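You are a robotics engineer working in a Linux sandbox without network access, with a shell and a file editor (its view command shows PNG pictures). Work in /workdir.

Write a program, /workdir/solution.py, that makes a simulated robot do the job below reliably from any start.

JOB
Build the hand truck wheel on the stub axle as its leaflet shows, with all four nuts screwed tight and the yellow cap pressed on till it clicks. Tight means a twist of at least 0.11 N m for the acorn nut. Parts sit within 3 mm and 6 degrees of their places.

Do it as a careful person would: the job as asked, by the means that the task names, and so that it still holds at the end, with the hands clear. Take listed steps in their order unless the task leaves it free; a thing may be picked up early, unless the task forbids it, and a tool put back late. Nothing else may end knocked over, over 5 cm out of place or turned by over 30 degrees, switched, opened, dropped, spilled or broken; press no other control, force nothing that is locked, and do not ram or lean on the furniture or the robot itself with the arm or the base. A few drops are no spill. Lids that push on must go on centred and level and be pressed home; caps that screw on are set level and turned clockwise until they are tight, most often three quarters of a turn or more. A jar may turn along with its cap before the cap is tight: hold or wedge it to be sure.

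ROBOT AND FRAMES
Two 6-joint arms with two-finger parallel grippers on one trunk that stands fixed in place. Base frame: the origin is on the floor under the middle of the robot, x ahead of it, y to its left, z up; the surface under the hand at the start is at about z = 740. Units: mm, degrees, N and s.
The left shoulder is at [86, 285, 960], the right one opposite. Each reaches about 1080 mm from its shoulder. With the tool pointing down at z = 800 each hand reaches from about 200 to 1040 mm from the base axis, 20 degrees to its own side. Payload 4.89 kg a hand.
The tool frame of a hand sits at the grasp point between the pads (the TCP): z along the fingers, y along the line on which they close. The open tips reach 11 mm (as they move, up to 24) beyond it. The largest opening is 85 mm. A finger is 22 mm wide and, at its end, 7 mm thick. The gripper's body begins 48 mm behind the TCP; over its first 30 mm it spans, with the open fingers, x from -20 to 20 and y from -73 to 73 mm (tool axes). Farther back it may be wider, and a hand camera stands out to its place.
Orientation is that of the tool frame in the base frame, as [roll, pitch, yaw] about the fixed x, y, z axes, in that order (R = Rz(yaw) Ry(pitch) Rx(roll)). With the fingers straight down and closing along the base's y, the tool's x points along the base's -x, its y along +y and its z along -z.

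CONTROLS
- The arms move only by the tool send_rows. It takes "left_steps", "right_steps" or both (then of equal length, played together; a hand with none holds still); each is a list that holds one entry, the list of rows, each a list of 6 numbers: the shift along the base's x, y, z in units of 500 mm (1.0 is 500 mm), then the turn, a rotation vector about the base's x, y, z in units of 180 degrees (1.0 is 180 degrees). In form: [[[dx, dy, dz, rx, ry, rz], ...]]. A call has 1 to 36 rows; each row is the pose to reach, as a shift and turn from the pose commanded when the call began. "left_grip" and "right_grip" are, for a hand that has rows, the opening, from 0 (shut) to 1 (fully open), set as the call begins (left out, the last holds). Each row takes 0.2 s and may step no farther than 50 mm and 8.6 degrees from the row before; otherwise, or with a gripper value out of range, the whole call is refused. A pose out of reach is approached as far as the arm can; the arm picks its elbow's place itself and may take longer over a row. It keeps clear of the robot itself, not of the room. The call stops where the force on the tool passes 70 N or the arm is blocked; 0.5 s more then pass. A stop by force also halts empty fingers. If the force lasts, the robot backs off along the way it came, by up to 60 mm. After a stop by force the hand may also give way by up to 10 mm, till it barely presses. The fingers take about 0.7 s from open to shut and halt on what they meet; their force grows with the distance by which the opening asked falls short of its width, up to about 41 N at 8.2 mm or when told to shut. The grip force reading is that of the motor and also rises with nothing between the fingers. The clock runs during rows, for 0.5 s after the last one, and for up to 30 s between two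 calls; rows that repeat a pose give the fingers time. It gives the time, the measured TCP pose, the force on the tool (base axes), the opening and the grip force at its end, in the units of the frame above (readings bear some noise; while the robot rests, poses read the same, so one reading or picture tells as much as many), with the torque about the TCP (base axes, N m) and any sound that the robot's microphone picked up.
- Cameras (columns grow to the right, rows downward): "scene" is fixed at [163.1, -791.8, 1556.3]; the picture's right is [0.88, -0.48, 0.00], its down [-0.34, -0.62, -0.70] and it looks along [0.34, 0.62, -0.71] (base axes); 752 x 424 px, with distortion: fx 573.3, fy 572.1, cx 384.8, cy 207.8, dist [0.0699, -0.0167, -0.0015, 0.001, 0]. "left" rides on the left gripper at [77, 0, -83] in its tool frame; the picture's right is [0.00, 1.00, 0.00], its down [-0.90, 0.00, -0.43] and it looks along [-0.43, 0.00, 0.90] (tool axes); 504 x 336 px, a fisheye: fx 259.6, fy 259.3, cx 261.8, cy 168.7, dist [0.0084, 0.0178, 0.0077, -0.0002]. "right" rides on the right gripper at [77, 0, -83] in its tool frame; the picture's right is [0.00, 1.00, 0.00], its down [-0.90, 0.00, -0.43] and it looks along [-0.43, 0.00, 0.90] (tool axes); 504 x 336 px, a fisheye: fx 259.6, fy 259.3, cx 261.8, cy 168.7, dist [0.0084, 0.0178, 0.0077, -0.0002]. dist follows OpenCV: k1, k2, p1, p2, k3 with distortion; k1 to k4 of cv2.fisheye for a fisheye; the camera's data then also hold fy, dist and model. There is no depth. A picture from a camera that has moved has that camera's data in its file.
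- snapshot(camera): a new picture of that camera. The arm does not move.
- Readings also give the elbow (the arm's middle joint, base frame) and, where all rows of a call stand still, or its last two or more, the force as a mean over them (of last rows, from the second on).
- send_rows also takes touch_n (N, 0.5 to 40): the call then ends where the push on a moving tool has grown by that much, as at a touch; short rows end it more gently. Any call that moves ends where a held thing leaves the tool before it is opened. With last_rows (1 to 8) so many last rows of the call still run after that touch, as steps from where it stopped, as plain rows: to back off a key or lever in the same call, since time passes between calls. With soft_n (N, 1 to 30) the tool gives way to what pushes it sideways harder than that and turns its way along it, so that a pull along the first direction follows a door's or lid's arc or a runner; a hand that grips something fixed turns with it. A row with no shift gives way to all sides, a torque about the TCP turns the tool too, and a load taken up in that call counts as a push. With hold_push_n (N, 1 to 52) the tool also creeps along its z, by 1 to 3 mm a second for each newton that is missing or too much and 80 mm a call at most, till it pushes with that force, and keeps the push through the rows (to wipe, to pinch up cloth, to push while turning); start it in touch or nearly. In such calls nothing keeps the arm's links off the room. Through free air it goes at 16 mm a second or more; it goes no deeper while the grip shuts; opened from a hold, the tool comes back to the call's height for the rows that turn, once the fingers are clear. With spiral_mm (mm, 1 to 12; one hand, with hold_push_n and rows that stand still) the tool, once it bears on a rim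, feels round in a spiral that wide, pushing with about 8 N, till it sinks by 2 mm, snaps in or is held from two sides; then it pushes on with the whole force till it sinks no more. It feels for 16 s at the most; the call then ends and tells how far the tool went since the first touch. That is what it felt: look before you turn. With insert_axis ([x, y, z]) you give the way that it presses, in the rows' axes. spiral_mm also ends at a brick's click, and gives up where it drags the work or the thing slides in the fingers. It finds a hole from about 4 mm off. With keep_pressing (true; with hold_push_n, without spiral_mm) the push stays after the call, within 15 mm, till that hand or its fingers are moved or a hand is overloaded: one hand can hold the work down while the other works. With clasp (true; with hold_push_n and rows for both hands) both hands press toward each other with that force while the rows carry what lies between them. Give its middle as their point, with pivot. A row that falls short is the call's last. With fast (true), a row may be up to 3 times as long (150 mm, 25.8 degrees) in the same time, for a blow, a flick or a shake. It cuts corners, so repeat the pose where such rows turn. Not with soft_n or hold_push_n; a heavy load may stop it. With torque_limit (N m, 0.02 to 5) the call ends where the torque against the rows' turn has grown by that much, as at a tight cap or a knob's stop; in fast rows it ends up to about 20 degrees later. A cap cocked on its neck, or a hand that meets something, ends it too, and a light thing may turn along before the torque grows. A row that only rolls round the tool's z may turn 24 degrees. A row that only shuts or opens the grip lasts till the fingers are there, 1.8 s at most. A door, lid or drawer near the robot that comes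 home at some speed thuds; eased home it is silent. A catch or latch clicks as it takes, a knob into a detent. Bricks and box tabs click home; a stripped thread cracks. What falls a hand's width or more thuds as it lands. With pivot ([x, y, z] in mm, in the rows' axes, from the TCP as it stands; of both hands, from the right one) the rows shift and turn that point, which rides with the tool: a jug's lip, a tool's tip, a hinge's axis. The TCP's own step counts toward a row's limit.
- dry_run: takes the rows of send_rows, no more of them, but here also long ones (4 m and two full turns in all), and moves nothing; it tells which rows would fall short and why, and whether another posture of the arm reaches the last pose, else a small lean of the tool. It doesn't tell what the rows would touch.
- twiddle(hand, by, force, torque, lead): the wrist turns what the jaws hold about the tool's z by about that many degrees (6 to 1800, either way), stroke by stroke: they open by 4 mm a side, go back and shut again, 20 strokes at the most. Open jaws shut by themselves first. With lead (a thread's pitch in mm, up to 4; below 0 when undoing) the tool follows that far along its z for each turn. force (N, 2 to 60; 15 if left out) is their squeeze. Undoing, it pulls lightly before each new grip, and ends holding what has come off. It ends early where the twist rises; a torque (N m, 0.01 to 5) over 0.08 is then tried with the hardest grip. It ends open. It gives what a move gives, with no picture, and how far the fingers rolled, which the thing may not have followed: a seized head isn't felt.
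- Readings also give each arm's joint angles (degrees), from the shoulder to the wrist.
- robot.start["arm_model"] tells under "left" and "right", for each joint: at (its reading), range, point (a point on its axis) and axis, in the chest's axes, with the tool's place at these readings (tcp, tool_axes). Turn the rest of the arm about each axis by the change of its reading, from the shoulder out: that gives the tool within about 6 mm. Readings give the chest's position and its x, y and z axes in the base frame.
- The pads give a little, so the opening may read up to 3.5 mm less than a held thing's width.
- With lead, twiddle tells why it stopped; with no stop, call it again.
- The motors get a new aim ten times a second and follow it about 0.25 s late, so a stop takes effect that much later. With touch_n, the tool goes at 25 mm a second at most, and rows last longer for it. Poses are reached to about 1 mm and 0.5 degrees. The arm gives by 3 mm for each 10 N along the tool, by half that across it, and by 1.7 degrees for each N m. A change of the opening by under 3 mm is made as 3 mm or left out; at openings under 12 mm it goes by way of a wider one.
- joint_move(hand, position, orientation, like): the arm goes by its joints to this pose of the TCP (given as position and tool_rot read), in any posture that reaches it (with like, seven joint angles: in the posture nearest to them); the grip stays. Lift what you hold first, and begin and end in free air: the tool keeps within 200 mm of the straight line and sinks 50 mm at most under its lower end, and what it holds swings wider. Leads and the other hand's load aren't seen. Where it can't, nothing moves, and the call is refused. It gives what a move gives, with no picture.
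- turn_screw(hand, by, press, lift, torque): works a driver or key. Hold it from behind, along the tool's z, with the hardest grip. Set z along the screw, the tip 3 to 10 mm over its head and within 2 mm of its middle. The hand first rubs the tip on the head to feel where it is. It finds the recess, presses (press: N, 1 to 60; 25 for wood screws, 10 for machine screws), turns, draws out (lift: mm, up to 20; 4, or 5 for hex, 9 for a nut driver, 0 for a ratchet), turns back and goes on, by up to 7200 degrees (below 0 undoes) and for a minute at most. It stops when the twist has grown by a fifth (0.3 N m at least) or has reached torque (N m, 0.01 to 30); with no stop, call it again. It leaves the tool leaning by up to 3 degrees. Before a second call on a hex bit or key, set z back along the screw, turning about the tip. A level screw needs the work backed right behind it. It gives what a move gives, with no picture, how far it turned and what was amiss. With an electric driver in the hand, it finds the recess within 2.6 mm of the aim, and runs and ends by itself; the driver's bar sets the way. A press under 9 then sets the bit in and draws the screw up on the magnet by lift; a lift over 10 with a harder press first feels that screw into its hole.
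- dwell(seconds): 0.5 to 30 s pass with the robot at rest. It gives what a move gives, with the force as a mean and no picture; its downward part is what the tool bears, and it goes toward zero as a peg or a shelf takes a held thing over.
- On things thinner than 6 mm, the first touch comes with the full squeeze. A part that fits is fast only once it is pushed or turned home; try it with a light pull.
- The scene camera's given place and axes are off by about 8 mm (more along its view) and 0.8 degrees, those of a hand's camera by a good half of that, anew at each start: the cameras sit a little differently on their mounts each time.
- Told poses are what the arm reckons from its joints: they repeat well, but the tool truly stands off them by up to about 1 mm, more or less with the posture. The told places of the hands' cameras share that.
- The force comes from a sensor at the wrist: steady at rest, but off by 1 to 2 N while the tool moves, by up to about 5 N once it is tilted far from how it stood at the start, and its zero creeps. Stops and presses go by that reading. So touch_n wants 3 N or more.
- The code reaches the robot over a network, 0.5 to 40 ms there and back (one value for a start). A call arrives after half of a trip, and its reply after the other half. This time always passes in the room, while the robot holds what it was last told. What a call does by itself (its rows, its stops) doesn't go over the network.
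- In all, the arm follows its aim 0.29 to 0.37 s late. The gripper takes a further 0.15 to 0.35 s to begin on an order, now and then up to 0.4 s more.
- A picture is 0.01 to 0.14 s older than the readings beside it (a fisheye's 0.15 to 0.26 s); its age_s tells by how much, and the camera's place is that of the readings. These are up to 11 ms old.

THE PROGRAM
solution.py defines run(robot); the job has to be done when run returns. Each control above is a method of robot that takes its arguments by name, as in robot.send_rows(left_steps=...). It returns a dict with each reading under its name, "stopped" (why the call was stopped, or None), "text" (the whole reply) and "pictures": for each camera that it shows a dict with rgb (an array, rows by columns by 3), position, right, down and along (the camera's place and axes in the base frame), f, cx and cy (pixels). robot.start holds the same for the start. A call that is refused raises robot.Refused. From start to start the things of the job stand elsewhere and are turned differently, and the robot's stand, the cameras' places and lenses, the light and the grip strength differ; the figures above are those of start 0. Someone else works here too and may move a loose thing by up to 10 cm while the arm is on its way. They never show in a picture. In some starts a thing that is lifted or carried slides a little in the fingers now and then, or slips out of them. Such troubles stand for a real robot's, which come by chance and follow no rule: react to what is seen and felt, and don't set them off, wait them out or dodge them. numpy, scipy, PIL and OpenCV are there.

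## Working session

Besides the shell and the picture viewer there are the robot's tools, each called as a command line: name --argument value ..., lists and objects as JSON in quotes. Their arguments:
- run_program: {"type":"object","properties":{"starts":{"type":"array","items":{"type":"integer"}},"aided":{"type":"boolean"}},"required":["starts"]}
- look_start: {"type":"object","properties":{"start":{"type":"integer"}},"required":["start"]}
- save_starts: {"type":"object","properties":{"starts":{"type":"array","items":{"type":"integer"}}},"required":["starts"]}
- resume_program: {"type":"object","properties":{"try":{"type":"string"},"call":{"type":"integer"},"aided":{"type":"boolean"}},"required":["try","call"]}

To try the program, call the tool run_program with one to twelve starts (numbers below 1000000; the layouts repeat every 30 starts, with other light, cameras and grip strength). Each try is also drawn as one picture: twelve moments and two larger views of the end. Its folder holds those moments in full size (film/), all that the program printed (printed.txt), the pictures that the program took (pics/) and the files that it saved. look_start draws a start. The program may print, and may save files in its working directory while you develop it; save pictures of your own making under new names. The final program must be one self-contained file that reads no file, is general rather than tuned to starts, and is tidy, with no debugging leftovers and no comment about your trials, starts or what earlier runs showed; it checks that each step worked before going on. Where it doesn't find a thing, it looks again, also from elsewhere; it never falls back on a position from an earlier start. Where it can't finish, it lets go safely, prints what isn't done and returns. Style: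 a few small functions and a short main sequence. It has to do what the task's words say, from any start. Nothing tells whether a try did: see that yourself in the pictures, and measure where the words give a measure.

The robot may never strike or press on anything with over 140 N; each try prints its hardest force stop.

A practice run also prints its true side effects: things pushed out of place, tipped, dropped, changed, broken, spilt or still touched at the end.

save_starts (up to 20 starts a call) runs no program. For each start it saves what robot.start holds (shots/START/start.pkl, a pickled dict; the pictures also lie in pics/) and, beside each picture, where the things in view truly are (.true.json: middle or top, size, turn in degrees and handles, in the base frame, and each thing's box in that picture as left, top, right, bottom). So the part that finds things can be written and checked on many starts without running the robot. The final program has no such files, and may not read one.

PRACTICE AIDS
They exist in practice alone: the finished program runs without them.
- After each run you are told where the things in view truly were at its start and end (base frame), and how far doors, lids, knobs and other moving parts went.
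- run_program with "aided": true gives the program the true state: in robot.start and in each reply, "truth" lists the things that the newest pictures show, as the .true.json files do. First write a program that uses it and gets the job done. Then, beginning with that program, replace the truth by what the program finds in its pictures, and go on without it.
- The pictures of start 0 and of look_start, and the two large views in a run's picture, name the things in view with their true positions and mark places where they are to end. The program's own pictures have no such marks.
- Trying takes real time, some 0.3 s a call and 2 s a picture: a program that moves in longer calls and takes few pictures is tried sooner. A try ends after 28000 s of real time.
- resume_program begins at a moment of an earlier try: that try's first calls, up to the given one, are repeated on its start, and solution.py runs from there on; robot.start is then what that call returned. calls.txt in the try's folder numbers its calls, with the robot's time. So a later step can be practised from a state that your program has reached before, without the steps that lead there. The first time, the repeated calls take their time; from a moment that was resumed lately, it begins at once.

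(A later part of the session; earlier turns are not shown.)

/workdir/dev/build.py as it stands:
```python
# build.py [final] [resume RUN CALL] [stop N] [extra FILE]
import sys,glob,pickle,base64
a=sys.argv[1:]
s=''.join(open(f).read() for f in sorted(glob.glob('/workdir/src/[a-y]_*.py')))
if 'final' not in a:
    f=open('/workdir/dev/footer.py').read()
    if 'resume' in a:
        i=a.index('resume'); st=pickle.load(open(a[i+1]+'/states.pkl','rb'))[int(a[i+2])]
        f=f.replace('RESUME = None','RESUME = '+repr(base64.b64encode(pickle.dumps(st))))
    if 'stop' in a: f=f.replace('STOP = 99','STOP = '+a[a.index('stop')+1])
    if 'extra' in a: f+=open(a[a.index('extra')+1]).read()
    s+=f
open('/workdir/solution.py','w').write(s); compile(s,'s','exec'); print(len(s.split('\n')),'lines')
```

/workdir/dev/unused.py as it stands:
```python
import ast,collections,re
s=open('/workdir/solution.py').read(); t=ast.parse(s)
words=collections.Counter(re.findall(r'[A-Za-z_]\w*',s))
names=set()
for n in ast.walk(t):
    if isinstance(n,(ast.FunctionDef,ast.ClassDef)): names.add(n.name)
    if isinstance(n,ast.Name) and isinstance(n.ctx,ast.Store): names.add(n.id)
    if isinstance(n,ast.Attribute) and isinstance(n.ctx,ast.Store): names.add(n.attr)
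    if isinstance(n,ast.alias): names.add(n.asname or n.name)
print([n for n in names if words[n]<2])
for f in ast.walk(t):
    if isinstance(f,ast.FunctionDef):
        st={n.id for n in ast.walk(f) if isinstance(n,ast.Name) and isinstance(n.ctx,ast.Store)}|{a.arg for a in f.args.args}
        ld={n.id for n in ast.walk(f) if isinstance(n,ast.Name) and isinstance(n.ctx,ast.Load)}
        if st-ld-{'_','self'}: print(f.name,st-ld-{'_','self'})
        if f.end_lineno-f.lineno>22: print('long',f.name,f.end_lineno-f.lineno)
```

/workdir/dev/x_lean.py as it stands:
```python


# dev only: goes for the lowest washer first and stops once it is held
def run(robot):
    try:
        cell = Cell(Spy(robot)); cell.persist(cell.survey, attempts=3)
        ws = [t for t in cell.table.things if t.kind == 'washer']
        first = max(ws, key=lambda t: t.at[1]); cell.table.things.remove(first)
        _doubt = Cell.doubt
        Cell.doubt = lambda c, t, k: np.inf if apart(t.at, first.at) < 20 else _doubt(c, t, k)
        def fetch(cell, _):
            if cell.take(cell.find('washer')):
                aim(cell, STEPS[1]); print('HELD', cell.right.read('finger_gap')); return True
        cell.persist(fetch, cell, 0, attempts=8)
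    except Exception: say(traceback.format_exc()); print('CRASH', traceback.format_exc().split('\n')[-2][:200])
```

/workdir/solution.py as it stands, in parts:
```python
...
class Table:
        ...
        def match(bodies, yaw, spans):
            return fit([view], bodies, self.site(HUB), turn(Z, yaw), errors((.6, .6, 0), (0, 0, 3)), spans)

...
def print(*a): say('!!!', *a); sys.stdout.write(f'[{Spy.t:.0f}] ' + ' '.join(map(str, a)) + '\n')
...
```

```bash
cd /workdir; grep -n "MEASURE.*washer\|close_on\|drag\|!!!\|FIT aim\|TAKE" runs/048_start144/log.txt | cut -c1-250
```

```text
19: MEASURE #626 merit 34.5 clarity 1.66 washer c[ 707.8  -420.99  745.45] tilt 0.0 yaw -0.0 dir -180 | err [-0.2   1.01  1.45] true tilt 10 yaw -61.0
21:TAKE washer [ 708.46 -422.1   741.5 ] aside=False
23:  629 t1014 r close_on.lower 7 {'touch_n': 6} p[ 708.8 -422.5  775.3] F[-0.6 -0.4  1.3] Tz0.01 gap51.1 q[-12, 38, 98, 135, 90, 63] stopped in row 4 (right hand): the force on the tool changed by as much as   
24:!!! the fingers met something over the washer
29: MEASURE #635 merit 38.9 clarity 1.86 washer c[ 708.07 -421.18  744.69] tilt 11.2 yaw 3.5 dir 6 | err [0.07 0.82 0.69] true tilt 10 yaw -61.0
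31:TAKE washer [ 708.07 -421.21  744.59] aside=False
33:  638 t1028 r drag.grip 1 {'grip': 20} p[ 696.1 -430.2  794.6] F[-1.6 -1.2  1.2] Tz0.21 gap19.5 q[-9, 36, 117, 181, 100, -162]   
34:  639 t1030 r drag.lower 7 {'touch_n': 6} p[ 696.1 -430.3  768.6] F[-1.3 -1.1  1.1] Tz0.17 gap19.5 q[-9, 39, 117, 184, 100, -162]   
35:  640 t1032 r drag.lower 10 {'touch_n': 12} p[ 661.8 -410.2  769.5] F[-0.3 -1.2  3.7] Tz0.16 gap19.5 q[-8, 37, 122, 187, 101, -160]   
41: MEASURE #647 merit 55.8 clarity 2.10 washer c[ 680.   -403.47  742.05] tilt 0.0 yaw -0.1 dir -180 | err [0.   1.53 1.05] true tilt 0 yaw -52.0
44:TAKE washer [ 679.96 -403.28  741.5 ] aside=False
46:  650 t1045 r close_on.lower 7 {'touch_n': 6} p[ 680.  -403.3  761.9] F[-0.7 -0.5  1.2] Tz0.01 gap51.1 q[-11, 36, 103, 139, 90, 4]   
47:  651 t1047 r close_on.grip 1 {'grip': 0} p[ 680.2 -403.6  764.1] F[-1.5 -0.5  5.6] Tz0.02 gap31.6 q[-11, 36, 103, 139, 90, 4]   
49: FIT aim #654 moved [0.18 0.98 0.87] turned [-0.11  0.04 -0.  ] len 0 sharp 0 washer c[ 565.08 -196.92  855.61] tilt 0.1 yaw -3.2 dir -111 | err [-0.92  1.08  0.61] true tilt 0 yaw -39.0
62:!!! Not done: cap
```

```bash
cd /workdir; python3 dev/build.py extra dev/x_lean.py
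```

```text
1679 lines
```

run_program --starts '[144,114,84,139,109,79,54,49,924,919]' --aided true

```text
start 144: the program ran to its end; ended at 110 s after 93 calls; force stops 0; side effects: tw washer1 is still touched; picture: runs/049_start144/film.png
truly, at the start (base frame, mm): axle collar middle [455.0, -167.0, 748.0], turned -128.0 degrees; axle washer middle [730.0, -378.0, 755.0], turned -90.0 degrees; ball bearing middle [658.0, -527.0, 745.0], turned -111.0 degrees; wheel hub middle [524.0, -445.0, 766.0], turned -108.0 degrees; spacer sleeve middle [377.0, -285.0, 752.0], turned 166.0 degrees; ball bearing middle [705.0, -603.0, 745.0], turned -162.0 degrees; foam tire middle [572.0, 2.0, 766.0], turned -177.0 degrees; rim plate middle [473.0, -649.0, 746.0], turned 67.0 degrees; axle washer middle [721.0, -446.0, 753.0], turned -87.0 degrees; acorn nut middle [490.0, 219.0, 747.0], turned 173.0 degrees; acorn nut middle [539.0, 172.0, 747.0], turned 168.0 degrees; acorn nut middle [376.0, 166.0, 747.0], turned -33.0 degrees; acorn nut middle [738.0, 73.0, 747.0], turned -113.0 degrees; axle cap middle [679.0, -239.0, 751.0], turned 74.0 degrees; wheel leaflet middle [889.0, -200.0, 873.0], turned -90.0 degrees
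truly, at the end (base frame, mm): axle collar middle [455.0, -167.0, 748.0], turned -128.0 degrees; axle washer middle [730.0, -378.0, 755.0], turned -90.0 degrees; ball bearing middle [658.0, -527.0, 745.0], turned -111.0 degrees; wheel hub middle [524.0, -445.0, 766.0], turned -108.0 degrees; spacer sleeve middle [377.0, -285.0, 752.0], turned 166.0 degrees; ball bearing middle [705.0, -603.0, 745.0], turned -162.0 degrees; foam tire middle [572.0, 2.0, 766.0], turned -177.0 degrees; rim plate middle [473.0, -649.0, 746.0], turned 67.0 degrees; axle washer middle [565.0, -200.0, 854.0], turned -113.0 degrees; acorn nut middle [490.0, 219.0, 747.0], turned 173.0 degrees; acorn nut middle [539.0, 172.0, 747.0], turned 168.0 degrees; acorn nut middle [376.0, 166.0, 747.0], turned -33.0 degrees; acorn nut middle [738.0, 73.0, 747.0], turned -113.0 degrees; axle cap middle [679.0, -239.0, 751.0], turned 74.0 degrees; wheel leaflet middle [889.0, -200.0, 873.0], turned -90.0 degrees; filter cover middle [540.0, 710.0, 773.0], turned -90.0 degrees
[110] HELD 29.6

start 114: the program ran to its end; ended at 111 s after 89 calls; force stops 0; side effects: tw washer1 is still touched; picture: runs/049_start114/film.png
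truly, at the start (base frame, mm): axle collar middle [455.0, -167.0, 748.0], turned -128.0 degrees; axle washer middle [730.0, -378.0, 755.0], turned -90.0 degrees; ball bearing middle [657.0, -527.0, 745.0], turned -111.0 degrees; wheel hub middle [523.0, -446.0, 766.0], turned -108.0 degrees; spacer sleeve middle [376.0, -285.0, 752.0], turned 166.0 degrees; ball bearing middle [704.0, -604.0, 745.0], turned -162.0 degrees; foam tire middle [572.0, 2.0, 766.0], turned -177.0 degrees; rim plate middle [473.0, -649.0, 746.0], turned 67.0 degrees; axle washer middle [721.0, -446.0, 753.0], turned -87.0 degrees; acorn nut middle [490.0, 219.0, 747.0], turned 173.0 degrees; acorn nut middle [539.0, 172.0, 747.0], turned 168.0 degrees; acorn nut middle [377.0, 166.0, 747.0], turned -33.0 degrees; acorn nut middle [738.0, 72.0, 747.0], turned -113.0 degrees; axle cap middle [678.0, -240.0, 751.0], turned 74.0 degrees; wheel leaflet middle [889.0, -200.0, 873.0], turned -90.0 degrees
truly, at the end (base frame, mm): axle collar middle [455.0, -167.0, 748.0], turned -128.0 degrees; axle washer middle [730.0, -378.0, 755.0], turned -90.0 degrees; ball bearing middle [657.0, -527.0, 745.0], turned -111.0 degrees; wheel hub middle [523.0, -446.0, 766.0], turned -108.0 degrees; spacer sleeve middle [376.0, -285.0, 752.0], turned 166.0 degrees; ball bearing middle [704.0, -604.0, 745.0], turned -162.0 degrees; foam tire middle [572.0, 2.0, 766.0], turned -177.0 degrees; rim plate middle [473.0, -649.0, 746.0], turned 67.0 degrees; axle washer middle [565.0, -200.0, 853.0], turned -112.0 degrees; acorn nut middle [490.0, 219.0, 747.0], turned 173.0 degrees; acorn nut middle [539.0, 172.0, 747.0], turned 168.0 degrees; acorn nut middle [377.0, 166.0, 747.0], turned -33.0 degrees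; acorn nut middle [738.0, 72.0, 747.0], turned -113.0 degrees; axle cap middle [678.0, -240.0, 751.0], turned 74.0 degrees; wheel leaflet middle [889.0, -200.0, 873.0], turned -90.0 degrees
[111] HELD 29.6

start 84: the program ran to its end; ended at 112 s after 92 calls; force stops 0; side effects: tw washer1 is still touched; picture: runs/049_start84/film.png
truly, at the start (base frame, mm): axle collar middle [455.0, -167.0, 748.0], turned -128.0 degrees; axle washer middle [730.0, -378.0, 755.0], turned -90.0 degrees; ball bearing middle [657.0, -527.0, 745.0], turned -111.0 degrees; wheel hub middle [523.0, -446.0, 766.0], turned -108.0 degrees; spacer sleeve middle [376.0, -285.0, 752.0], turned 166.0 degrees; ball bearing middle [704.0, -604.0, 745.0], turned -162.0 degrees; foam tire middle [572.0, 2.0, 766.0], turned -177.0 degrees; rim plate middle [473.0, -649.0, 746.0], turned 67.0 degrees; axle washer middle [721.0, -446.0, 753.0], turned -87.0 degrees; acorn nut middle [490.0, 219.0, 747.0], turned 173.0 degrees; acorn nut middle [539.0, 172.0, 747.0], turned 168.0 degrees; acorn nut middle [377.0, 166.0, 747.0], turned -33.0 degrees; acorn nut middle [738.0, 72.0, 747.0], turned -113.0 degrees; axle cap middle [678.0, -240.0, 751.0], turned 74.0 degrees; wheel leaflet middle [889.0, -200.0, 873.0], turned -90.0 degrees
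truly, at the end (base frame, mm): axle collar middle [455.0, -167.0, 748.0], turned -128.0 degrees; axle washer middle [730.0, -378.0, 755.0], turned -90.0 degrees; ball bearing middle [657.0, -527.0, 745.0], turned -111.0 degrees; wheel hub middle [523.0, -446.0, 766.0], turned -108.0 degrees; spacer sleeve middle [376.0, -285.0, 752.0], turned 166.0 degrees; ball bearing middle [704.0, -604.0, 745.0], turned -162.0 degrees; foam tire middle [572.0, 2.0, 766.0], turned -177.0 degrees; rim plate middle [473.0, -649.0, 746.0], turned 67.0 degrees; axle washer middle [565.0, -196.0, 851.0], turned -66.0 degrees; acorn nut middle [490.0, 219.0, 747.0], turned 173.0 degrees; acorn nut middle [539.0, 172.0, 747.0], turned 168.0 degrees; acorn nut middle [377.0, 166.0, 747.0], turned -33.0 degrees; acorn nut middle [738.0, 72.0, 747.0], turned -113.0 degrees; axle cap middle [678.0, -240.0, 751.0], turned 74.0 degrees; wheel leaflet middle [889.0, -200.0, 873.0], turned -90.0 degrees; filter cover middle [540.0, 710.0, 773.0], turned -90.0 degrees
[112] HELD 29.5

start 139: the program ran to its end; ended at 112 s after 89 calls; force stops 0; side effects: tw washer1 is still touched; picture: runs/049_start139/film.png
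truly, at the start (base frame, mm): axle collar middle [656.0, -36.0, 748.0], turned 18.0 degrees; axle washer middle [730.0, -328.0, 755.0], turned -90.0 degrees; ball bearing middle [711.0, -488.0, 745.0], turned 1.0 degrees; wheel hub middle [514.0, -326.0, 766.0], turned -23.0 degrees; spacer sleeve middle [666.0, -120.0, 752.0], turned 69.0 degrees; ball bearing middle [743.0, -630.0, 745.0], turned 171.0 degrees; foam tire middle [422.0, 45.0, 766.0], turned -146.0 degrees; rim plate middle [462.0, -576.0, 746.0], turned -85.0 degrees; axle washer middle [721.0, -398.0, 753.0], turned -90.0 degrees; acorn nut middle [596.0, 245.0, 747.0], turned 3.0 degrees; acorn nut middle [763.0, 168.0, 747.0], turned 23.0 degrees; acorn nut middle [439.0, 345.0, 747.0], turned 21.0 degrees; acorn nut middle [631.0, 189.0, 747.0], turned -52.0 degrees; axle cap middle [801.0, -483.0, 751.0], turned -132.0 degrees; wheel leaflet middle [899.0, -144.0, 873.0], turned -90.0 degrees
truly, at the end (base frame, mm): axle collar middle [656.0, -36.0, 748.0], turned 18.0 degrees; axle washer middle [730.0, -328.0, 755.0], turned -90.0 degrees; ball bearing middle [711.0, -488.0, 745.0], turned 1.0 degrees; wheel hub middle [514.0, -326.0, 766.0], turned -23.0 degrees; spacer sleeve middle [666.0, -120.0, 752.0], turned 69.0 degrees; ball bearing middle [743.0, -630.0, 745.0], turned 171.0 degrees; foam tire middle [422.0, 45.0, 766.0], turned -146.0 degrees; rim plate middle [462.0, -576.0, 746.0], turned -85.0 degrees; axle washer middle [564.0, -150.0, 854.0], turned -92.0 degrees; acorn nut middle [596.0, 245.0, 747.0], turned 3.0 degrees; acorn nut middle [763.0, 168.0, 747.0], turned 23.0 degrees; acorn nut middle [439.0, 345.0, 747.0], turned 21.0 degrees; acorn nut middle [631.0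, 189.0, 747.0], turned -52.0 degrees; axle cap middle [801.0, -483.0, 751.0], turned -132.0 degrees; wheel leaflet middle [899.0, -144.0, 873.0], turned -90.0 degrees; filter cover middle [540.0, 760.0, 773.0], turned -90.0 degrees
[112] HELD 32.0

start 109: the program ran to its end; ended at 107 s after 89 calls; force stops 0; side effects: tw washer1 is still touched; picture: runs/049_start109/film.png
truly, at the start (base frame, mm): axle collar middle [656.0, -36.0, 748.0], turned 18.0 degrees; axle washer middle [730.0, -328.0, 755.0], turned -90.0 degrees; ball bearing middle [711.0, -488.0, 745.0], turned 1.0 degrees; wheel hub middle [514.0, -326.0, 766.0], turned -23.0 degrees; spacer sleeve middle [666.0, -120.0, 752.0], turned 69.0 degrees; ball bearing middle [743.0, -630.0, 745.0], turned 171.0 degrees; foam tire middle [422.0, 45.0, 766.0], turned -146.0 degrees; rim plate middle [462.0, -576.0, 746.0], turned -85.0 degrees; axle washer middle [721.0, -398.0, 753.0], turned -90.0 degrees; acorn nut middle [596.0, 245.0, 747.0], turned 3.0 degrees; acorn nut middle [763.0, 168.0, 747.0], turned 23.0 degrees; acorn nut middle [439.0, 345.0, 747.0], turned 21.0 degrees; acorn nut middle [631.0, 189.0, 747.0], turned -52.0 degrees; axle cap middle [801.0, -483.0, 751.0], turned -132.0 degrees; wheel leaflet middle [899.0, -144.0, 873.0], turned -90.0 degrees
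truly, at the end (base frame, mm): axle collar middle [656.0, -36.0, 748.0], turned 18.0 degrees; axle washer middle [730.0, -328.0, 755.0], turned -90.0 degrees; ball bearing middle [711.0, -488.0, 745.0], turned 1.0 degrees; wheel hub middle [514.0, -326.0, 766.0], turned -23.0 degrees; spacer sleeve middle [666.0, -120.0, 752.0], turned 69.0 degrees; ball bearing middle [743.0, -630.0, 745.0], turned 171.0 degrees; foam tire middle [422.0, 45.0, 766.0], turned -146.0 degrees; rim plate middle [462.0, -576.0, 746.0], turned -85.0 degrees; axle washer middle [565.0, -151.0, 854.0], turned -90.0 degrees; acorn nut middle [596.0, 245.0, 747.0], turned 3.0 degrees; acorn nut middle [763.0, 168.0, 747.0], turned 23.0 degrees; acorn nut middle [439.0, 345.0, 747.0], turned 21.0 degrees; acorn nut middle [631.0, 189.0, 747.0], turned -52.0 degrees; axle cap middle [801.0, -483.0, 751.0], turned -132.0 degrees; wheel leaflet middle [899.0, -144.0, 873.0], turned -90.0 degrees
[108] HELD 32.0

start 79: the program ran to its end; ended at 172 s after 142 calls; force stops 0; side effects: tw washer1 is still touched; picture: runs/049_start79/film.png
truly, at the start (base frame, mm): axle collar middle [656.0, -36.0, 748.0], turned 18.0 degrees; axle washer middle [730.0, -328.0, 755.0], turned -90.0 degrees; ball bearing middle [711.0, -488.0, 745.0], turned 1.0 degrees; wheel hub middle [514.0, -326.0, 766.0], turned -23.0 degrees; spacer sleeve middle [666.0, -120.0, 752.0], turned 69.0 degrees; ball bearing middle [743.0, -630.0, 745.0], turned 171.0 degrees; foam tire middle [422.0, 45.0, 766.0], turned -146.0 degrees; rim plate middle [462.0, -576.0, 746.0], turned -85.0 degrees; axle washer middle [721.0, -398.0, 753.0], turned -90.0 degrees; acorn nut middle [596.0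, 245.0, 747.0], turned 3.0 degrees; acorn nut middle [763.0, 168.0, 747.0], turned 23.0 degrees; acorn nut middle [439.0, 345.0, 747.0], turned 21.0 degrees; acorn nut middle [631.0, 189.0, 747.0], turned -52.0 degrees; axle cap middle [801.0, -483.0, 751.0], turned -132.0 degrees; wheel leaflet middle [899.0, -144.0, 873.0], turned -90.0 degrees
truly, at the end (base frame, mm): axle collar middle [656.0, -36.0, 748.0], turned 18.0 degrees; axle washer middle [730.0, -328.0, 755.0], turned -90.0 degrees; ball bearing middle [711.0, -488.0, 745.0], turned 1.0 degrees; wheel hub middle [514.0, -326.0, 766.0], turned -23.0 degrees; spacer sleeve middle [666.0, -120.0, 752.0], turned 69.0 degrees; ball bearing middle [743.0, -630.0, 745.0], turned 171.0 degrees; foam tire middle [422.0, 45.0, 766.0], turned -146.0 degrees; rim plate middle [462.0, -576.0, 746.0], turned -85.0 degrees; axle washer middle [566.0, -151.0, 856.0], turned -14.0 degrees; acorn nut middle [596.0, 245.0, 747.0], turned 3.0 degrees; acorn nut middle [763.0, 168.0, 747.0], turned 23.0 degrees; acorn nut middle [439.0, 345.0, 747.0], turned 21.0 degrees; acorn nut middle [631.0, 189.0, 747.0], turned -52.0 degrees; axle cap middle [801.0, -483.0, 751.0], turned -132.0 degrees; wheel leaflet middle [899.0, -144.0, 873.0], turned -90.0 degrees; filter cover middle [540.0, 760.0, 773.0], turned -90.0 degrees
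[151] no washer found
[172] HELD 30.7

start 54: the program ran to its end; ended at 176 s after 145 calls; force stops 0; side effects: tw washer1 is still touched; picture: runs/049_start54/film.png
truly, at the start (base frame, mm): axle collar middle [455.0, -167.0, 748.0], turned -128.0 degrees; axle washer middle [730.0, -378.0, 755.0], turned -90.0 degrees; ball bearing middle [658.0, -527.0, 745.0], turned -111.0 degrees; wheel hub middle [524.0, -445.0, 766.0], turned -108.0 degrees; spacer sleeve middle [377.0, -285.0, 752.0], turned 166.0 degrees; ball bearing middle [705.0, -603.0, 745.0], turned -162.0 degrees; foam tire middle [572.0, 2.0, 766.0], turned -177.0 degrees; rim plate middle [473.0, -649.0, 746.0], turned 67.0 degrees; axle washer middle [721.0, -446.0, 753.0], turned -87.0 degrees; acorn nut middle [490.0, 219.0, 747.0], turned 173.0 degrees; acorn nut middle [539.0, 172.0, 747.0], turned 168.0 degrees; acorn nut middle [376.0, 166.0, 747.0], turned -33.0 degrees; acorn nut middle [738.0, 73.0, 747.0], turned -113.0 degrees; axle cap middle [679.0, -239.0, 751.0], turned 74.0 degrees; wheel leaflet middle [889.0, -200.0, 873.0], turned -90.0 degrees
truly, at the end (base frame, mm): axle collar middle [455.0, -167.0, 748.0], turned -128.0 degrees; axle washer middle [730.0, -378.0, 755.0], turned -90.0 degrees; ball bearing middle [658.0, -527.0, 745.0], turned -111.0 degrees; wheel hub middle [524.0, -445.0, 766.0], turned -108.0 degrees; spacer sleeve middle [377.0, -285.0, 752.0], turned 166.0 degrees; ball bearing middle [705.0, -603.0, 745.0], turned -162.0 degrees; foam tire middle [501.0, 47.0, 766.0], turned -177.0 degrees; rim plate middle [473.0, -649.0, 746.0], turned 67.0 degrees; axle washer middle [565.0, -200.0, 856.0], turned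 -112.0 degrees; acorn nut middle [490.0, 219.0, 747.0], turned 173.0 degrees; acorn nut middle [539.0, 172.0, 747.0], turned 168.0 degrees; acorn nut middle [376.0, 166.0, 747.0], turned -33.0 degrees; acorn nut middle [738.0, 73.0, 747.0], turned -113.0 degrees; axle cap middle [679.0, -239.0, 751.0], turned 74.0 degrees; wheel leaflet middle [889.0, -200.0, 873.0], turned -90.0 degrees; filter cover middle [540.0, 710.0, 773.0], turned -90.0 degrees
[132] no washer found
[176] HELD 29.5

start 49: the program ran to its end; ended at 108 s after 89 calls; force stops 0; side effects: tw washer1 is still touched; picture: runs/049_start49/film.png
truly, at the start (base frame, mm): axle collar middle [656.0, -37.0, 748.0], turned 18.0 degrees; axle washer middle [730.0, -328.0, 755.0], turned -90.0 degrees; ball bearing middle [711.0, -488.0, 745.0], turned 1.0 degrees; wheel hub middle [514.0, -326.0, 766.0], turned -24.0 degrees; spacer sleeve middle [666.0, -120.0, 752.0], turned 69.0 degrees; ball bearing middle [743.0, -630.0, 745.0], turned 170.0 degrees; foam tire middle [422.0, 45.0, 766.0], turned -146.0 degrees; rim plate middle [462.0, -576.0, 746.0], turned -85.0 degrees; axle washer middle [721.0, -398.0, 753.0], turned -90.0 degrees; acorn nut middle [596.0, 245.0, 747.0], turned 3.0 degrees; acorn nut middle [763.0, 168.0, 747.0], turned 23.0 degrees; acorn nut middle [439.0, 344.0, 747.0], turned 21.0 degrees; acorn nut middle [631.0, 189.0, 747.0], turned -52.0 degrees; axle cap middle [800.0, -484.0, 751.0], turned -132.0 degrees; wheel leaflet middle [899.0, -145.0, 873.0], turned -90.0 degrees
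truly, at the end (base frame, mm): axle collar middle [656.0, -37.0, 748.0], turned 18.0 degrees; axle washer middle [730.0, -328.0, 755.0], turned -90.0 degrees; ball bearing middle [711.0, -488.0, 745.0], turned 1.0 degrees; wheel hub middle [514.0, -326.0, 766.0], turned -24.0 degrees; spacer sleeve middle [666.0, -120.0, 752.0], turned 69.0 degrees; ball bearing middle [743.0, -630.0, 745.0], turned 170.0 degrees; foam tire middle [422.0, 45.0, 766.0], turned -146.0 degrees; rim plate middle [462.0, -576.0, 746.0], turned -85.0 degrees; axle washer middle [564.0, -150.0, 855.0], turned -90.0 degrees; acorn nut middle [596.0, 245.0, 747.0], turned 3.0 degrees; acorn nut middle [763.0, 168.0, 747.0], turned 23.0 degrees; acorn nut middle [439.0, 344.0, 747.0], turned 21.0 degrees; acorn nut middle [631.0, 189.0, 747.0], turned -52.0 degrees; axle cap middle [800.0, -484.0, 751.0], turned -132.0 degrees; wheel leaflet middle [899.0, -145.0, 873.0], turned -90.0 degrees
[108] HELD 31.9

start 924: the program ran to its end; ended at 115 s after 89 calls; force stops 0; side effects: tw washer1 is still touched; picture: runs/049_start924/film.png
truly, at the start (base frame, mm): axle collar middle [455.0, -167.0, 748.0], turned -128.0 degrees; axle washer middle [730.0, -378.0, 755.0], turned -90.0 degrees; ball bearing middle [658.0, -527.0, 745.0], turned -111.0 degrees; wheel hub middle [524.0, -445.0, 766.0], turned -108.0 degrees; spacer sleeve middle [377.0, -285.0, 752.0], turned 166.0 degrees; ball bearing middle [705.0, -603.0, 745.0], turned -162.0 degrees; foam tire middle [572.0, 2.0, 766.0], turned -177.0 degrees; rim plate middle [473.0, -649.0, 746.0], turned 67.0 degrees; axle washer middle [721.0, -446.0, 753.0], turned -87.0 degrees; acorn nut middle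 [490.0, 219.0, 747.0], turned 173.0 degrees; acorn nut middle [539.0, 172.0, 747.0], turned 168.0 degrees; acorn nut middle [376.0, 166.0, 747.0], turned -33.0 degrees; acorn nut middle [738.0, 73.0, 747.0], turned -113.0 degrees; axle cap middle [679.0, -239.0, 751.0], turned 74.0 degrees; wheel leaflet middle [889.0, -200.0, 873.0], turned -90.0 degrees
truly, at the end (base frame, mm): axle collar middle [455.0, -167.0, 748.0], turned -128.0 degrees; axle washer middle [730.0, -378.0, 755.0], turned -90.0 degrees; ball bearing middle [658.0, -527.0, 745.0], turned -111.0 degrees; wheel hub middle [524.0, -445.0, 766.0], turned -108.0 degrees; spacer sleeve middle [377.0, -285.0, 752.0], turned 166.0 degrees; ball bearing middle [705.0, -603.0, 745.0], turned -162.0 degrees; foam tire middle [572.0, 2.0, 766.0], turned -177.0 degrees; rim plate middle [473.0, -649.0, 746.0], turned 67.0 degrees; axle washer middle [565.0, -200.0, 855.0], turned -67.0 degrees; acorn nut middle [490.0, 219.0, 747.0], turned 173.0 degrees; acorn nut middle [539.0, 172.0, 747.0], turned 168.0 degrees; acorn nut middle [376.0, 166.0, 747.0], turned -33.0 degrees; acorn nut middle [738.0, 73.0, 747.0], turned -113.0 degrees; axle cap middle [679.0, -239.0, 751.0], turned 74.0 degrees; wheel leaflet middle [889.0, -200.0, 873.0], turned -90.0 degrees
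[115] HELD 29.6

start 919: the program ran to its end; ended at 112 s after 89 calls; force stops 0; side effects: tw washer1 is still touched; picture: runs/049_start919/film.png
truly, at the start (base frame, mm): axle collar middle [656.0, -36.0, 748.0], turned 18.0 degrees; axle washer middle [730.0, -328.0, 755.0], turned -90.0 degrees; ball bearing middle [711.0, -488.0, 745.0], turned 1.0 degrees; wheel hub middle [514.0, -326.0, 766.0], turned -23.0 degrees; spacer sleeve middle [666.0, -120.0, 752.0], turned 69.0 degrees; ball bearing middle [743.0, -630.0, 745.0], turned 171.0 degrees; foam tire middle [422.0, 45.0, 766.0], turned -146.0 degrees; rim plate middle [462.0, -576.0, 746.0], turned -85.0 degrees; axle washer middle [721.0, -398.0, 753.0], turned -90.0 degrees; acorn nut middle [596.0, 245.0, 747.0], turned 3.0 degrees; acorn nut middle [763.0, 168.0, 747.0], turned 23.0 degrees; acorn nut middle [439.0, 345.0, 747.0], turned 21.0 degrees; acorn nut middle [631.0, 189.0, 747.0], turned -52.0 degrees; axle cap middle [801.0, -483.0, 751.0], turned -132.0 degrees; wheel leaflet middle [899.0, -144.0, 873.0], turned -90.0 degrees
truly, at the end (base frame, mm): axle collar middle [656.0, -36.0, 748.0], turned 18.0 degrees; axle washer middle [730.0, -328.0, 755.0], turned -90.0 degrees; ball bearing middle [711.0, -488.0, 745.0], turned 1.0 degrees; wheel hub middle [514.0, -326.0, 766.0], turned -23.0 degrees; spacer sleeve middle [666.0, -120.0, 752.0], turned 69.0 degrees; ball bearing middle [743.0, -630.0, 745.0], turned 171.0 degrees; foam tire middle [422.0, 45.0, 766.0], turned -146.0 degrees; rim plate middle [462.0, -576.0, 746.0], turned -85.0 degrees; axle washer middle [564.0, -150.0, 854.0], turned -90.0 degrees; acorn nut middle [596.0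, 245.0, 747.0], turned 3.0 degrees; acorn nut middle [763.0, 168.0, 747.0], turned 23.0 degrees; acorn nut middle [439.0, 345.0, 747.0], turned 21.0 degrees; acorn nut middle [631.0, 189.0, 747.0], turned -52.0 degrees; axle cap middle [801.0, -483.0, 751.0], turned -132.0 degrees; wheel leaflet middle [899.0, -144.0, 873.0], turned -90.0 degrees
[112] HELD 31.9
```

```bash
cd /workdir; for s in 84 79 54; do echo "--- $s"; grep -n "EXAMINE\|MEASURE.*washer c.*true tilt [0-9]* \|close_on\|drag\|let_go\|!!!\|FIT aim\|TAKE" runs/049_start$s/log.txt | grep -v "clarity 0\.\|clarity 1.[01]" | cut -c1-210; done; grep -h "close_on.grip" runs/049_*/log.txt | cut -c1-120
```

```text
--- 84
26:EXAMINE washer [ 720.41 -445.1   751.  ] 0.86 for washer
30: MEASURE #69 merit 31.5 clarity 1.71 washer c[ 720.75 -444.91  752.21] tilt 46.5 yaw 177.0 dir -1 | err [-0.25  1.09 -0.79] true tilt 49 yaw -87.0
35:TAKE washer [ 720.65 -444.98  752.63] aside=False
37:  72 t82 r close_on.lower 7 {'touch_n': 6} p[ 709.8 -444.9  770.3] F[ 0.1 -0.9  0.2] Tz0.0 gap42.8 q[-14, 38, 99, 138, 90, -14]   
38:  73 t83 r close_on.grip 1 {'grip': 0} p[ 709.8 -444.9  770.5] F[-0.6 -1.1  0.7] Tz-0.01 gap31.5 q[-14, 38, 99, 138, 90, -14]   
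41:  77 t92 r let_go.lower 5 {'touch_n': 4} p[ 759.4 -527.   764.6] F[-0.7  0.3  0.7] Tz-0.12 gap31.5 q[-22, 72, 30, 58, 84, 6] stopped in row 5 (right hand): the force on the tool changed by as much as   
42:  78 t93 r let_go.grip 1 {'grip': 46} p[ 759.4 -526.9  764.6] F[-0.7  0.   0.2] Tz-0.13 gap46.5 q[-22, 72, 30, 58, 84, 6]   
43:EXAMINE washer [ 754.65 -524.18  744.32] 1.00 for washer
47: MEASURE #84 merit 29.7 clarity 1.54 washer c[ 753.84 -523.51  742.35] tilt 0.0 yaw 0.0 dir -180 | err [-1.16  0.49  1.35] true tilt 0 yaw -117.0
49:TAKE washer [ 754.11 -523.49  741.5 ] aside=False
51:  87 t105 r close_on.lower 7 {'touch_n': 6} p[ 753.9 -523.8  762.2] F[ 0.1  0.4 -0.1] Tz-0.01 gap51.2 q[-20, 44, 88, 132, 90, -64]   
52:  88 t107 r close_on.grip 1 {'grip': 0} p[ 754.1 -523.9  763.7] F[-0.1  0.   3.9] Tz-0.01 gap29.5 q[-20, 44, 88, 132, 90, -64]   
54: FIT aim #91 moved [-0.42  0.41  3.48] turned [-1.11 -0.01  0.01] len 0 sharp 0 washer c[ 563.81 -198.5   857.33] tilt 1.2 yaw 90.2 dir -99 | err [-0.19 -2.5   3.33] true tilt 0 yaw -66.0
56:!!! HELD 29.5
--- 79
25:EXAMINE washer [ 722.11 -398.34  751.  ] 0.81 for washer
29: MEASURE #66 merit 25.1 clarity 1.52 washer c[ 722.42 -399.18  751.93] tilt 47.2 yaw 174.1 dir -1 | err [ 1.42 -1.18 -1.07] true tilt 49 yaw -90.0
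33:TAKE washer [ 722.23 -399.29  752.76] aside=False
35:  69 t78 r close_on.lower 7 {'touch_n': 6} p[ 711.5 -398.9  771.4] F[-0.3  0.4  0. ] Tz0.02 gap43.2 q[-10, 38, 99, 139, 90, -10]   
36:  70 t79 r close_on.grip 1 {'grip': 0} p[ 711.4 -398.9  771.4] F[-0.4  0.5 -0.2] Tz0.03 gap31.9 q[-10, 38, 99, 139, 90, -10]   
39:  74 t88 r let_go.lower 5 {'touch_n': 4} p[ 637.3 -425.3  764.6] F[ 0.5  0.  -0.1] Tz0.05 gap31.9 q[-11, 52, 71, 79, 98, -8] stopped in row 5 (right hand): the force on the tool changed by as much as   
40:  75 t89 r let_go.grip 1 {'grip': 46} p[ 637.2 -425.3  764.6] F[ 0.5 -0.3 -0.3] Tz0.01 gap45.6 q[-11, 52, 71, 79, 98, -8]   
41:EXAMINE washer [ 631.1  -425.4   743.76] 1.00 for washer
45: MEASURE #81 merit 22.5 clarity 1.34 washer c[ 631.33 -425.73  741.25] tilt 0.0 yaw 0.0 dir -180 | err [ 0.33 -0.73  0.25] true tilt 0 yaw -88.0
46:EXAMINE nut [632.11 189.66 751.  ] 0.94 for washer
52:EXAMINE nut [598.11 245.66 751.  ] 0.96 for washer
59:EXAMINE nut [438.11 345.66 751.  ] 0.97 for washer
65:EXAMINE nut [760.11 169.66 751.  ] 0.74 for washer
72:EXAMINE nut [ 606.11 -678.34  751.  ] 0.25 for washer
84:!!! no washer found
85:EXAMINE washer [ 630.11 -426.34  751.  ] 0.61 for washer
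88: MEASURE #134 merit 23.3 clarity 1.37 washer c[ 631.67 -426.14  740.58] tilt 0.0 yaw -0.0 dir -180 | err [ 0.67 -1.14 -0.42] true tilt 0 yaw -88.0
90:TAKE washer [ 631.47 -425.96  741.5 ] aside=False
92:  137 t165 r close_on.lower 7 {'touch_n': 6} p[ 632.  -426.3  761.9] F[-0.2  0.3  0.3] Tz0.02 gap51.1 q[-14, 32, 112, 144, 90, -29]   
93:  138 t167 r close_on.grip 1 {'grip': 0} p[ 632.1 -426.   763.6] F[-1.3  0.4  4.7] Tz0.0 gap31.2 q[-14, 32, 112, 144, 90, -29]   
95: FIT aim #141 moved [ 0.2  -0.38 -1.74] turned [1.96 0.02 0.01] len 0 sharp 0 washer c[ 566.45 -150.69  852.4 ] tilt 2.1 yaw 89.8 dir 80 | err [ 0.45  0.31 -1.6 ] true tilt 0 yaw -14.0
97:!!! HELD 30.7
--- 54
27:EXAMINE washer [ 722.99 -444.28  751.  ] 0.77 for washer
31: MEASURE #70 merit 21.3 clarity 1.40 washer c[ 721.88 -443.48  752.04] tilt 47.6 yaw -179.9 dir 0 | err [ 0.88  2.52 -0.96] true tilt 49 yaw -87.0
33:EXAMINE nut [740.99  71.72 751.  ] 0.84 for washer
39:EXAMINE nut [538.99 171.72 751.  ] 0.88 for washer
45:EXAMINE nut [488.99 219.72 751.  ] 0.98 for washer
51:EXAMINE nut [378.99 165.72 751.  ] 0.73 for washer
56:EXAMINE nut [608.99 -10.28 751.  ] 0.19 for washer
67:!!! no washer found
68:EXAMINE washer [ 722.99 -444.28  751.  ] 0.79 for washer
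71: MEASURE #122 merit 28.6 clarity 1.61 washer c[ 721.86 -443.68  752.53] tilt 48.5 yaw -178.6 dir 1 | err [ 0.86  2.32 -0.47] true tilt 49 yaw -87.0
73:TAKE washer [ 721.75 -443.68  752.97] aside=False
75:  125 t146 r close_on.lower 7 {'touch_n': 6} p[ 709.9 -444.   770.9] F[0.5 1.  0.6] Tz0.01 gap43.2 q[-14, 38, 100, 141, 89, -16]   
76:  126 t148 r close_on.grip 1 {'grip': 0} p[ 709.9 -444.   771.1] F[0.6 1.1 0.6] Tz0.01 gap31.9 q[-14, 38, 100, 141, 89, -16]   
79:  130 t157 r let_go.lower 5 {'touch_n': 4} p[ 659.7 -401.1  764.1] F[-1.8 -0.7  1.8] Tz-0.13 gap31.9 q[-15, 52, 70, 79, 80, 10] stopped in row 5 (right hand): the force on the tool changed by as much as   
80:  131 t158 r let_go.grip 1 {'grip': 46} p[ 659.7 -401.2  764.1] F[-1.6 -0.7  1. ] Tz-0.12 gap46.8 q[-15, 52, 70, 79, 80, 10]   
81:EXAMINE washer [ 654.79 -398.35  743.5 ] 1.00 for washer
85: MEASURE #137 merit 24.5 clarity 1.39 washer c[ 653.64 -396.85  741.42] tilt 0.0 yaw 0.0 dir -180 | err [-0.36  2.15  0.42] true tilt 0 yaw -115.0
87:TAKE washer [ 653.63 -396.83  741.5 ] aside=False
89:  140 t170 r close_on.lower 7 {'touch_n': 6} p[ 653.2 -396.5  762.2] F[0.3 1.4 0.4] Tz0.03 gap51.1 q[-11, 34, 108, 142, 90, 79]   
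90:  141 t171 r close_on.grip 1 {'grip': 0} p[ 653.6 -396.7  763.3] F[1.1 0.6 2.8] Tz0.02 gap29.5 q[-11, 34, 108, 142, 90, 79]   
92: FIT aim #144 moved [ 0.17  0.25 -0.7 ] turned [-1.45  0.02 -0.01] len 0 sharp 0 washer c[ 565.35 -197.85  853.54] tilt 1.6 yaw -90.4 dir -83 | err [-0.65  1.15 -1.46] true tilt 0 yaw -112.0
94:!!! HELD 29.5
  70 t80 r close_on.grip 1 {'grip': 0} p[ 710.4 -399.1  771. ] F[-0.6  0.2  0.2] Tz0.01 gap32.0 q[-10, 38, 100, 140, 90,
  85 t103 r close_on.grip 1 {'grip': 0} p[ 629.8 -426.   763.3] F[-0.8 -0.6  2.8] Tz0.0 gap32.0 q[-14, 32, 112, 144, 90,
  70 t82 r close_on.grip 1 {'grip': 0} p[ 709.2 -446.1  771.1] F[0.1 0.3 1.1] Tz0.02 gap31.7 q[-14, 38, 100, 140, 89, -1
  85 t105 r close_on.grip 1 {'grip': 0} p[ 753.9 -525.3  763.2] F[0.  0.  2.9] Tz-0.01 gap29.6 q[-20, 44, 88, 132, 90, 7
  70 t83 r close_on.grip 1 {'grip': 0} p[ 709.  -397.6  770.3] F[-0.9  0.7  0.3] Tz0.0 gap31.7 q[-10, 38, 100, 141, 89, 
  85 t107 r close_on.grip 1 {'grip': 0} p[ 629.  -423.1  763.5] F[-0.8  0.2  5.7] Tz0.0 gap32.0 q[-14, 32, 112, 144, 90,
  74 t83 r close_on.grip 1 {'grip': 0} p[ 710.6 -444.6  770.8] F[-0.6  0.1  0.4] Tz0.02 gap31.6 q[-14, 38, 100, 142, 89,
  89 t105 r close_on.grip 1 {'grip': 0} p[ 755.4 -522.2  764.3] F[0.7 2.1 4.2] Tz0.01 gap29.6 q[-19, 44, 87, 131, 90, 70
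  70 t80 r close_on.grip 1 {'grip': 0} p[ 709.3 -397.9  770.4] F[ 0.3 -0.2  0.6] Tz0.02 gap31.9 q[-10, 37, 101, 142, 89,
  85 t103 r close_on.grip 1 {'grip': 0} p[ 630.  -423.8  763.4] F[ 1.  -0.3  3. ] Tz-0.01 gap31.9 q[-14, 32, 112, 144, 9
  126 t148 r close_on.grip 1 {'grip': 0} p[ 709.9 -444.   771.1] F[0.6 1.1 0.6] Tz0.01 gap31.9 q[-14, 38, 100, 141, 89, 
  141 t171 r close_on.grip 1 {'grip': 0} p[ 653.6 -396.7  763.3] F[1.1 0.6 2.8] Tz0.02 gap29.5 q[-11, 34, 108, 142, 90, 
  70 t79 r close_on.grip 1 {'grip': 0} p[ 711.4 -398.9  771.4] F[-0.4  0.5 -0.2] Tz0.03 gap31.9 q[-10, 38, 99, 139, 90, 
  138 t167 r close_on.grip 1 {'grip': 0} p[ 632.1 -426.   763.6] F[-1.3  0.4  4.7] Tz0.0 gap31.2 q[-14, 32, 112, 144, 90
  73 t83 r close_on.grip 1 {'grip': 0} p[ 709.8 -444.9  770.5] F[-0.6 -1.1  0.7] Tz-0.01 gap31.5 q[-14, 38, 99, 138, 90,
  88 t107 r close_on.grip 1 {'grip': 0} p[ 754.1 -523.9  763.7] F[-0.1  0.   3.9] Tz-0.01 gap29.5 q[-20, 44, 88, 132, 90
  70 t82 r close_on.grip 1 {'grip': 0} p[ 709.3 -398.9  770.4] F[0.3 0.1 0.7] Tz0.02 gap31.9 q[-10, 37, 101, 143, 89, -1
  85 t107 r close_on.grip 1 {'grip': 0} p[ 629.5 -425.5  763.3] F[1.5 0.6 4.3] Tz0.01 gap31.9 q[-14, 32, 112, 144, 90, 7
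  70 t84 r close_on.grip 1 {'grip': 0} p[ 711.2 -445.6  770.5] F[0.2 0.2 0.5] Tz0.02 gap31.6 q[-14, 38, 100, 140, 89, -1
  85 t109 r close_on.grip 1 {'grip': 0} p[ 756.8 -525.   764.9] F[0.4 0.  5.9] Tz0.0 gap29.6 q[-20, 44, 87, 131, 90, 25]
```

```bash
cd /workdir; python3 - <<'E'
import glob,re,numpy as np,collections
d=collections.defaultdict(list)
for f in glob.glob('runs/0[2-4]*/log.txt'):
    if int(f[5:8])<26: continue
    for l in open(f):
        m=re.match(r' FIT height_over_seat .* sharp ([\d.]+) (\w+) c\[.*?\] tilt ([\d.]+) .*err \[(.*?)\] true tilt (\d+)',l)
        if m:
            e=np.array(m[4].split(),float)
            if np.linalg.norm(e)<5 and int(m[5])<5: d[m[2]].append((float(m[1]),f[5:-8]))
for k,v in d.items(): v.sort(); print(k,len(v),v[:4],np.median([x[0] for x in v]))
E
rm -rf src_v10; cp -r src src_v10; python3 dev/build.py final; python3 dev/unused.py; cp solution.py out/final_050.py
```

```text
collar 55 [(1.13, '034_start84'), (1.13, '034_start84'), (1.15, '034_start64'), (1.17, '044_start84')] 1.31
washer 74 [(1.4, '034_start64'), (1.55, '034_start87'), (1.59, '041_start116'), (1.6, '042_start68')] 1.9849999999999999
bearing 111 [(1.34, '034_start64'), (1.34, '034_start84'), (1.38, '041_start121'), (1.42, '044_start68')] 1.64
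hub 54 [(1.45, '045_start81'), (1.51, '044_start75'), (1.56, '044_start84'), (1.57, '034_start64')] 1.77
sleeve 53 [(1.11, '044_start72'), (1.15, '044_start74'), (1.2, '041_start116'), (1.23, '044_start75')] 1.37
tire 54 [(1.65, '034_start64'), (1.67, '044_start68'), (1.67, '044_start84'), (1.69, '044_start68')] 1.87
rim 50 [(1.65, '034_start64'), (1.68, '034_start84'), (1.68, '044_start84'), (1.7, '041_start116')] 1.935
nut 1 [(1.54, '034_start64')] 1.54
cap 1 [(2.4, '034_start81')] 2.4
1561 lines
[]
long fit 30
long play 23
```

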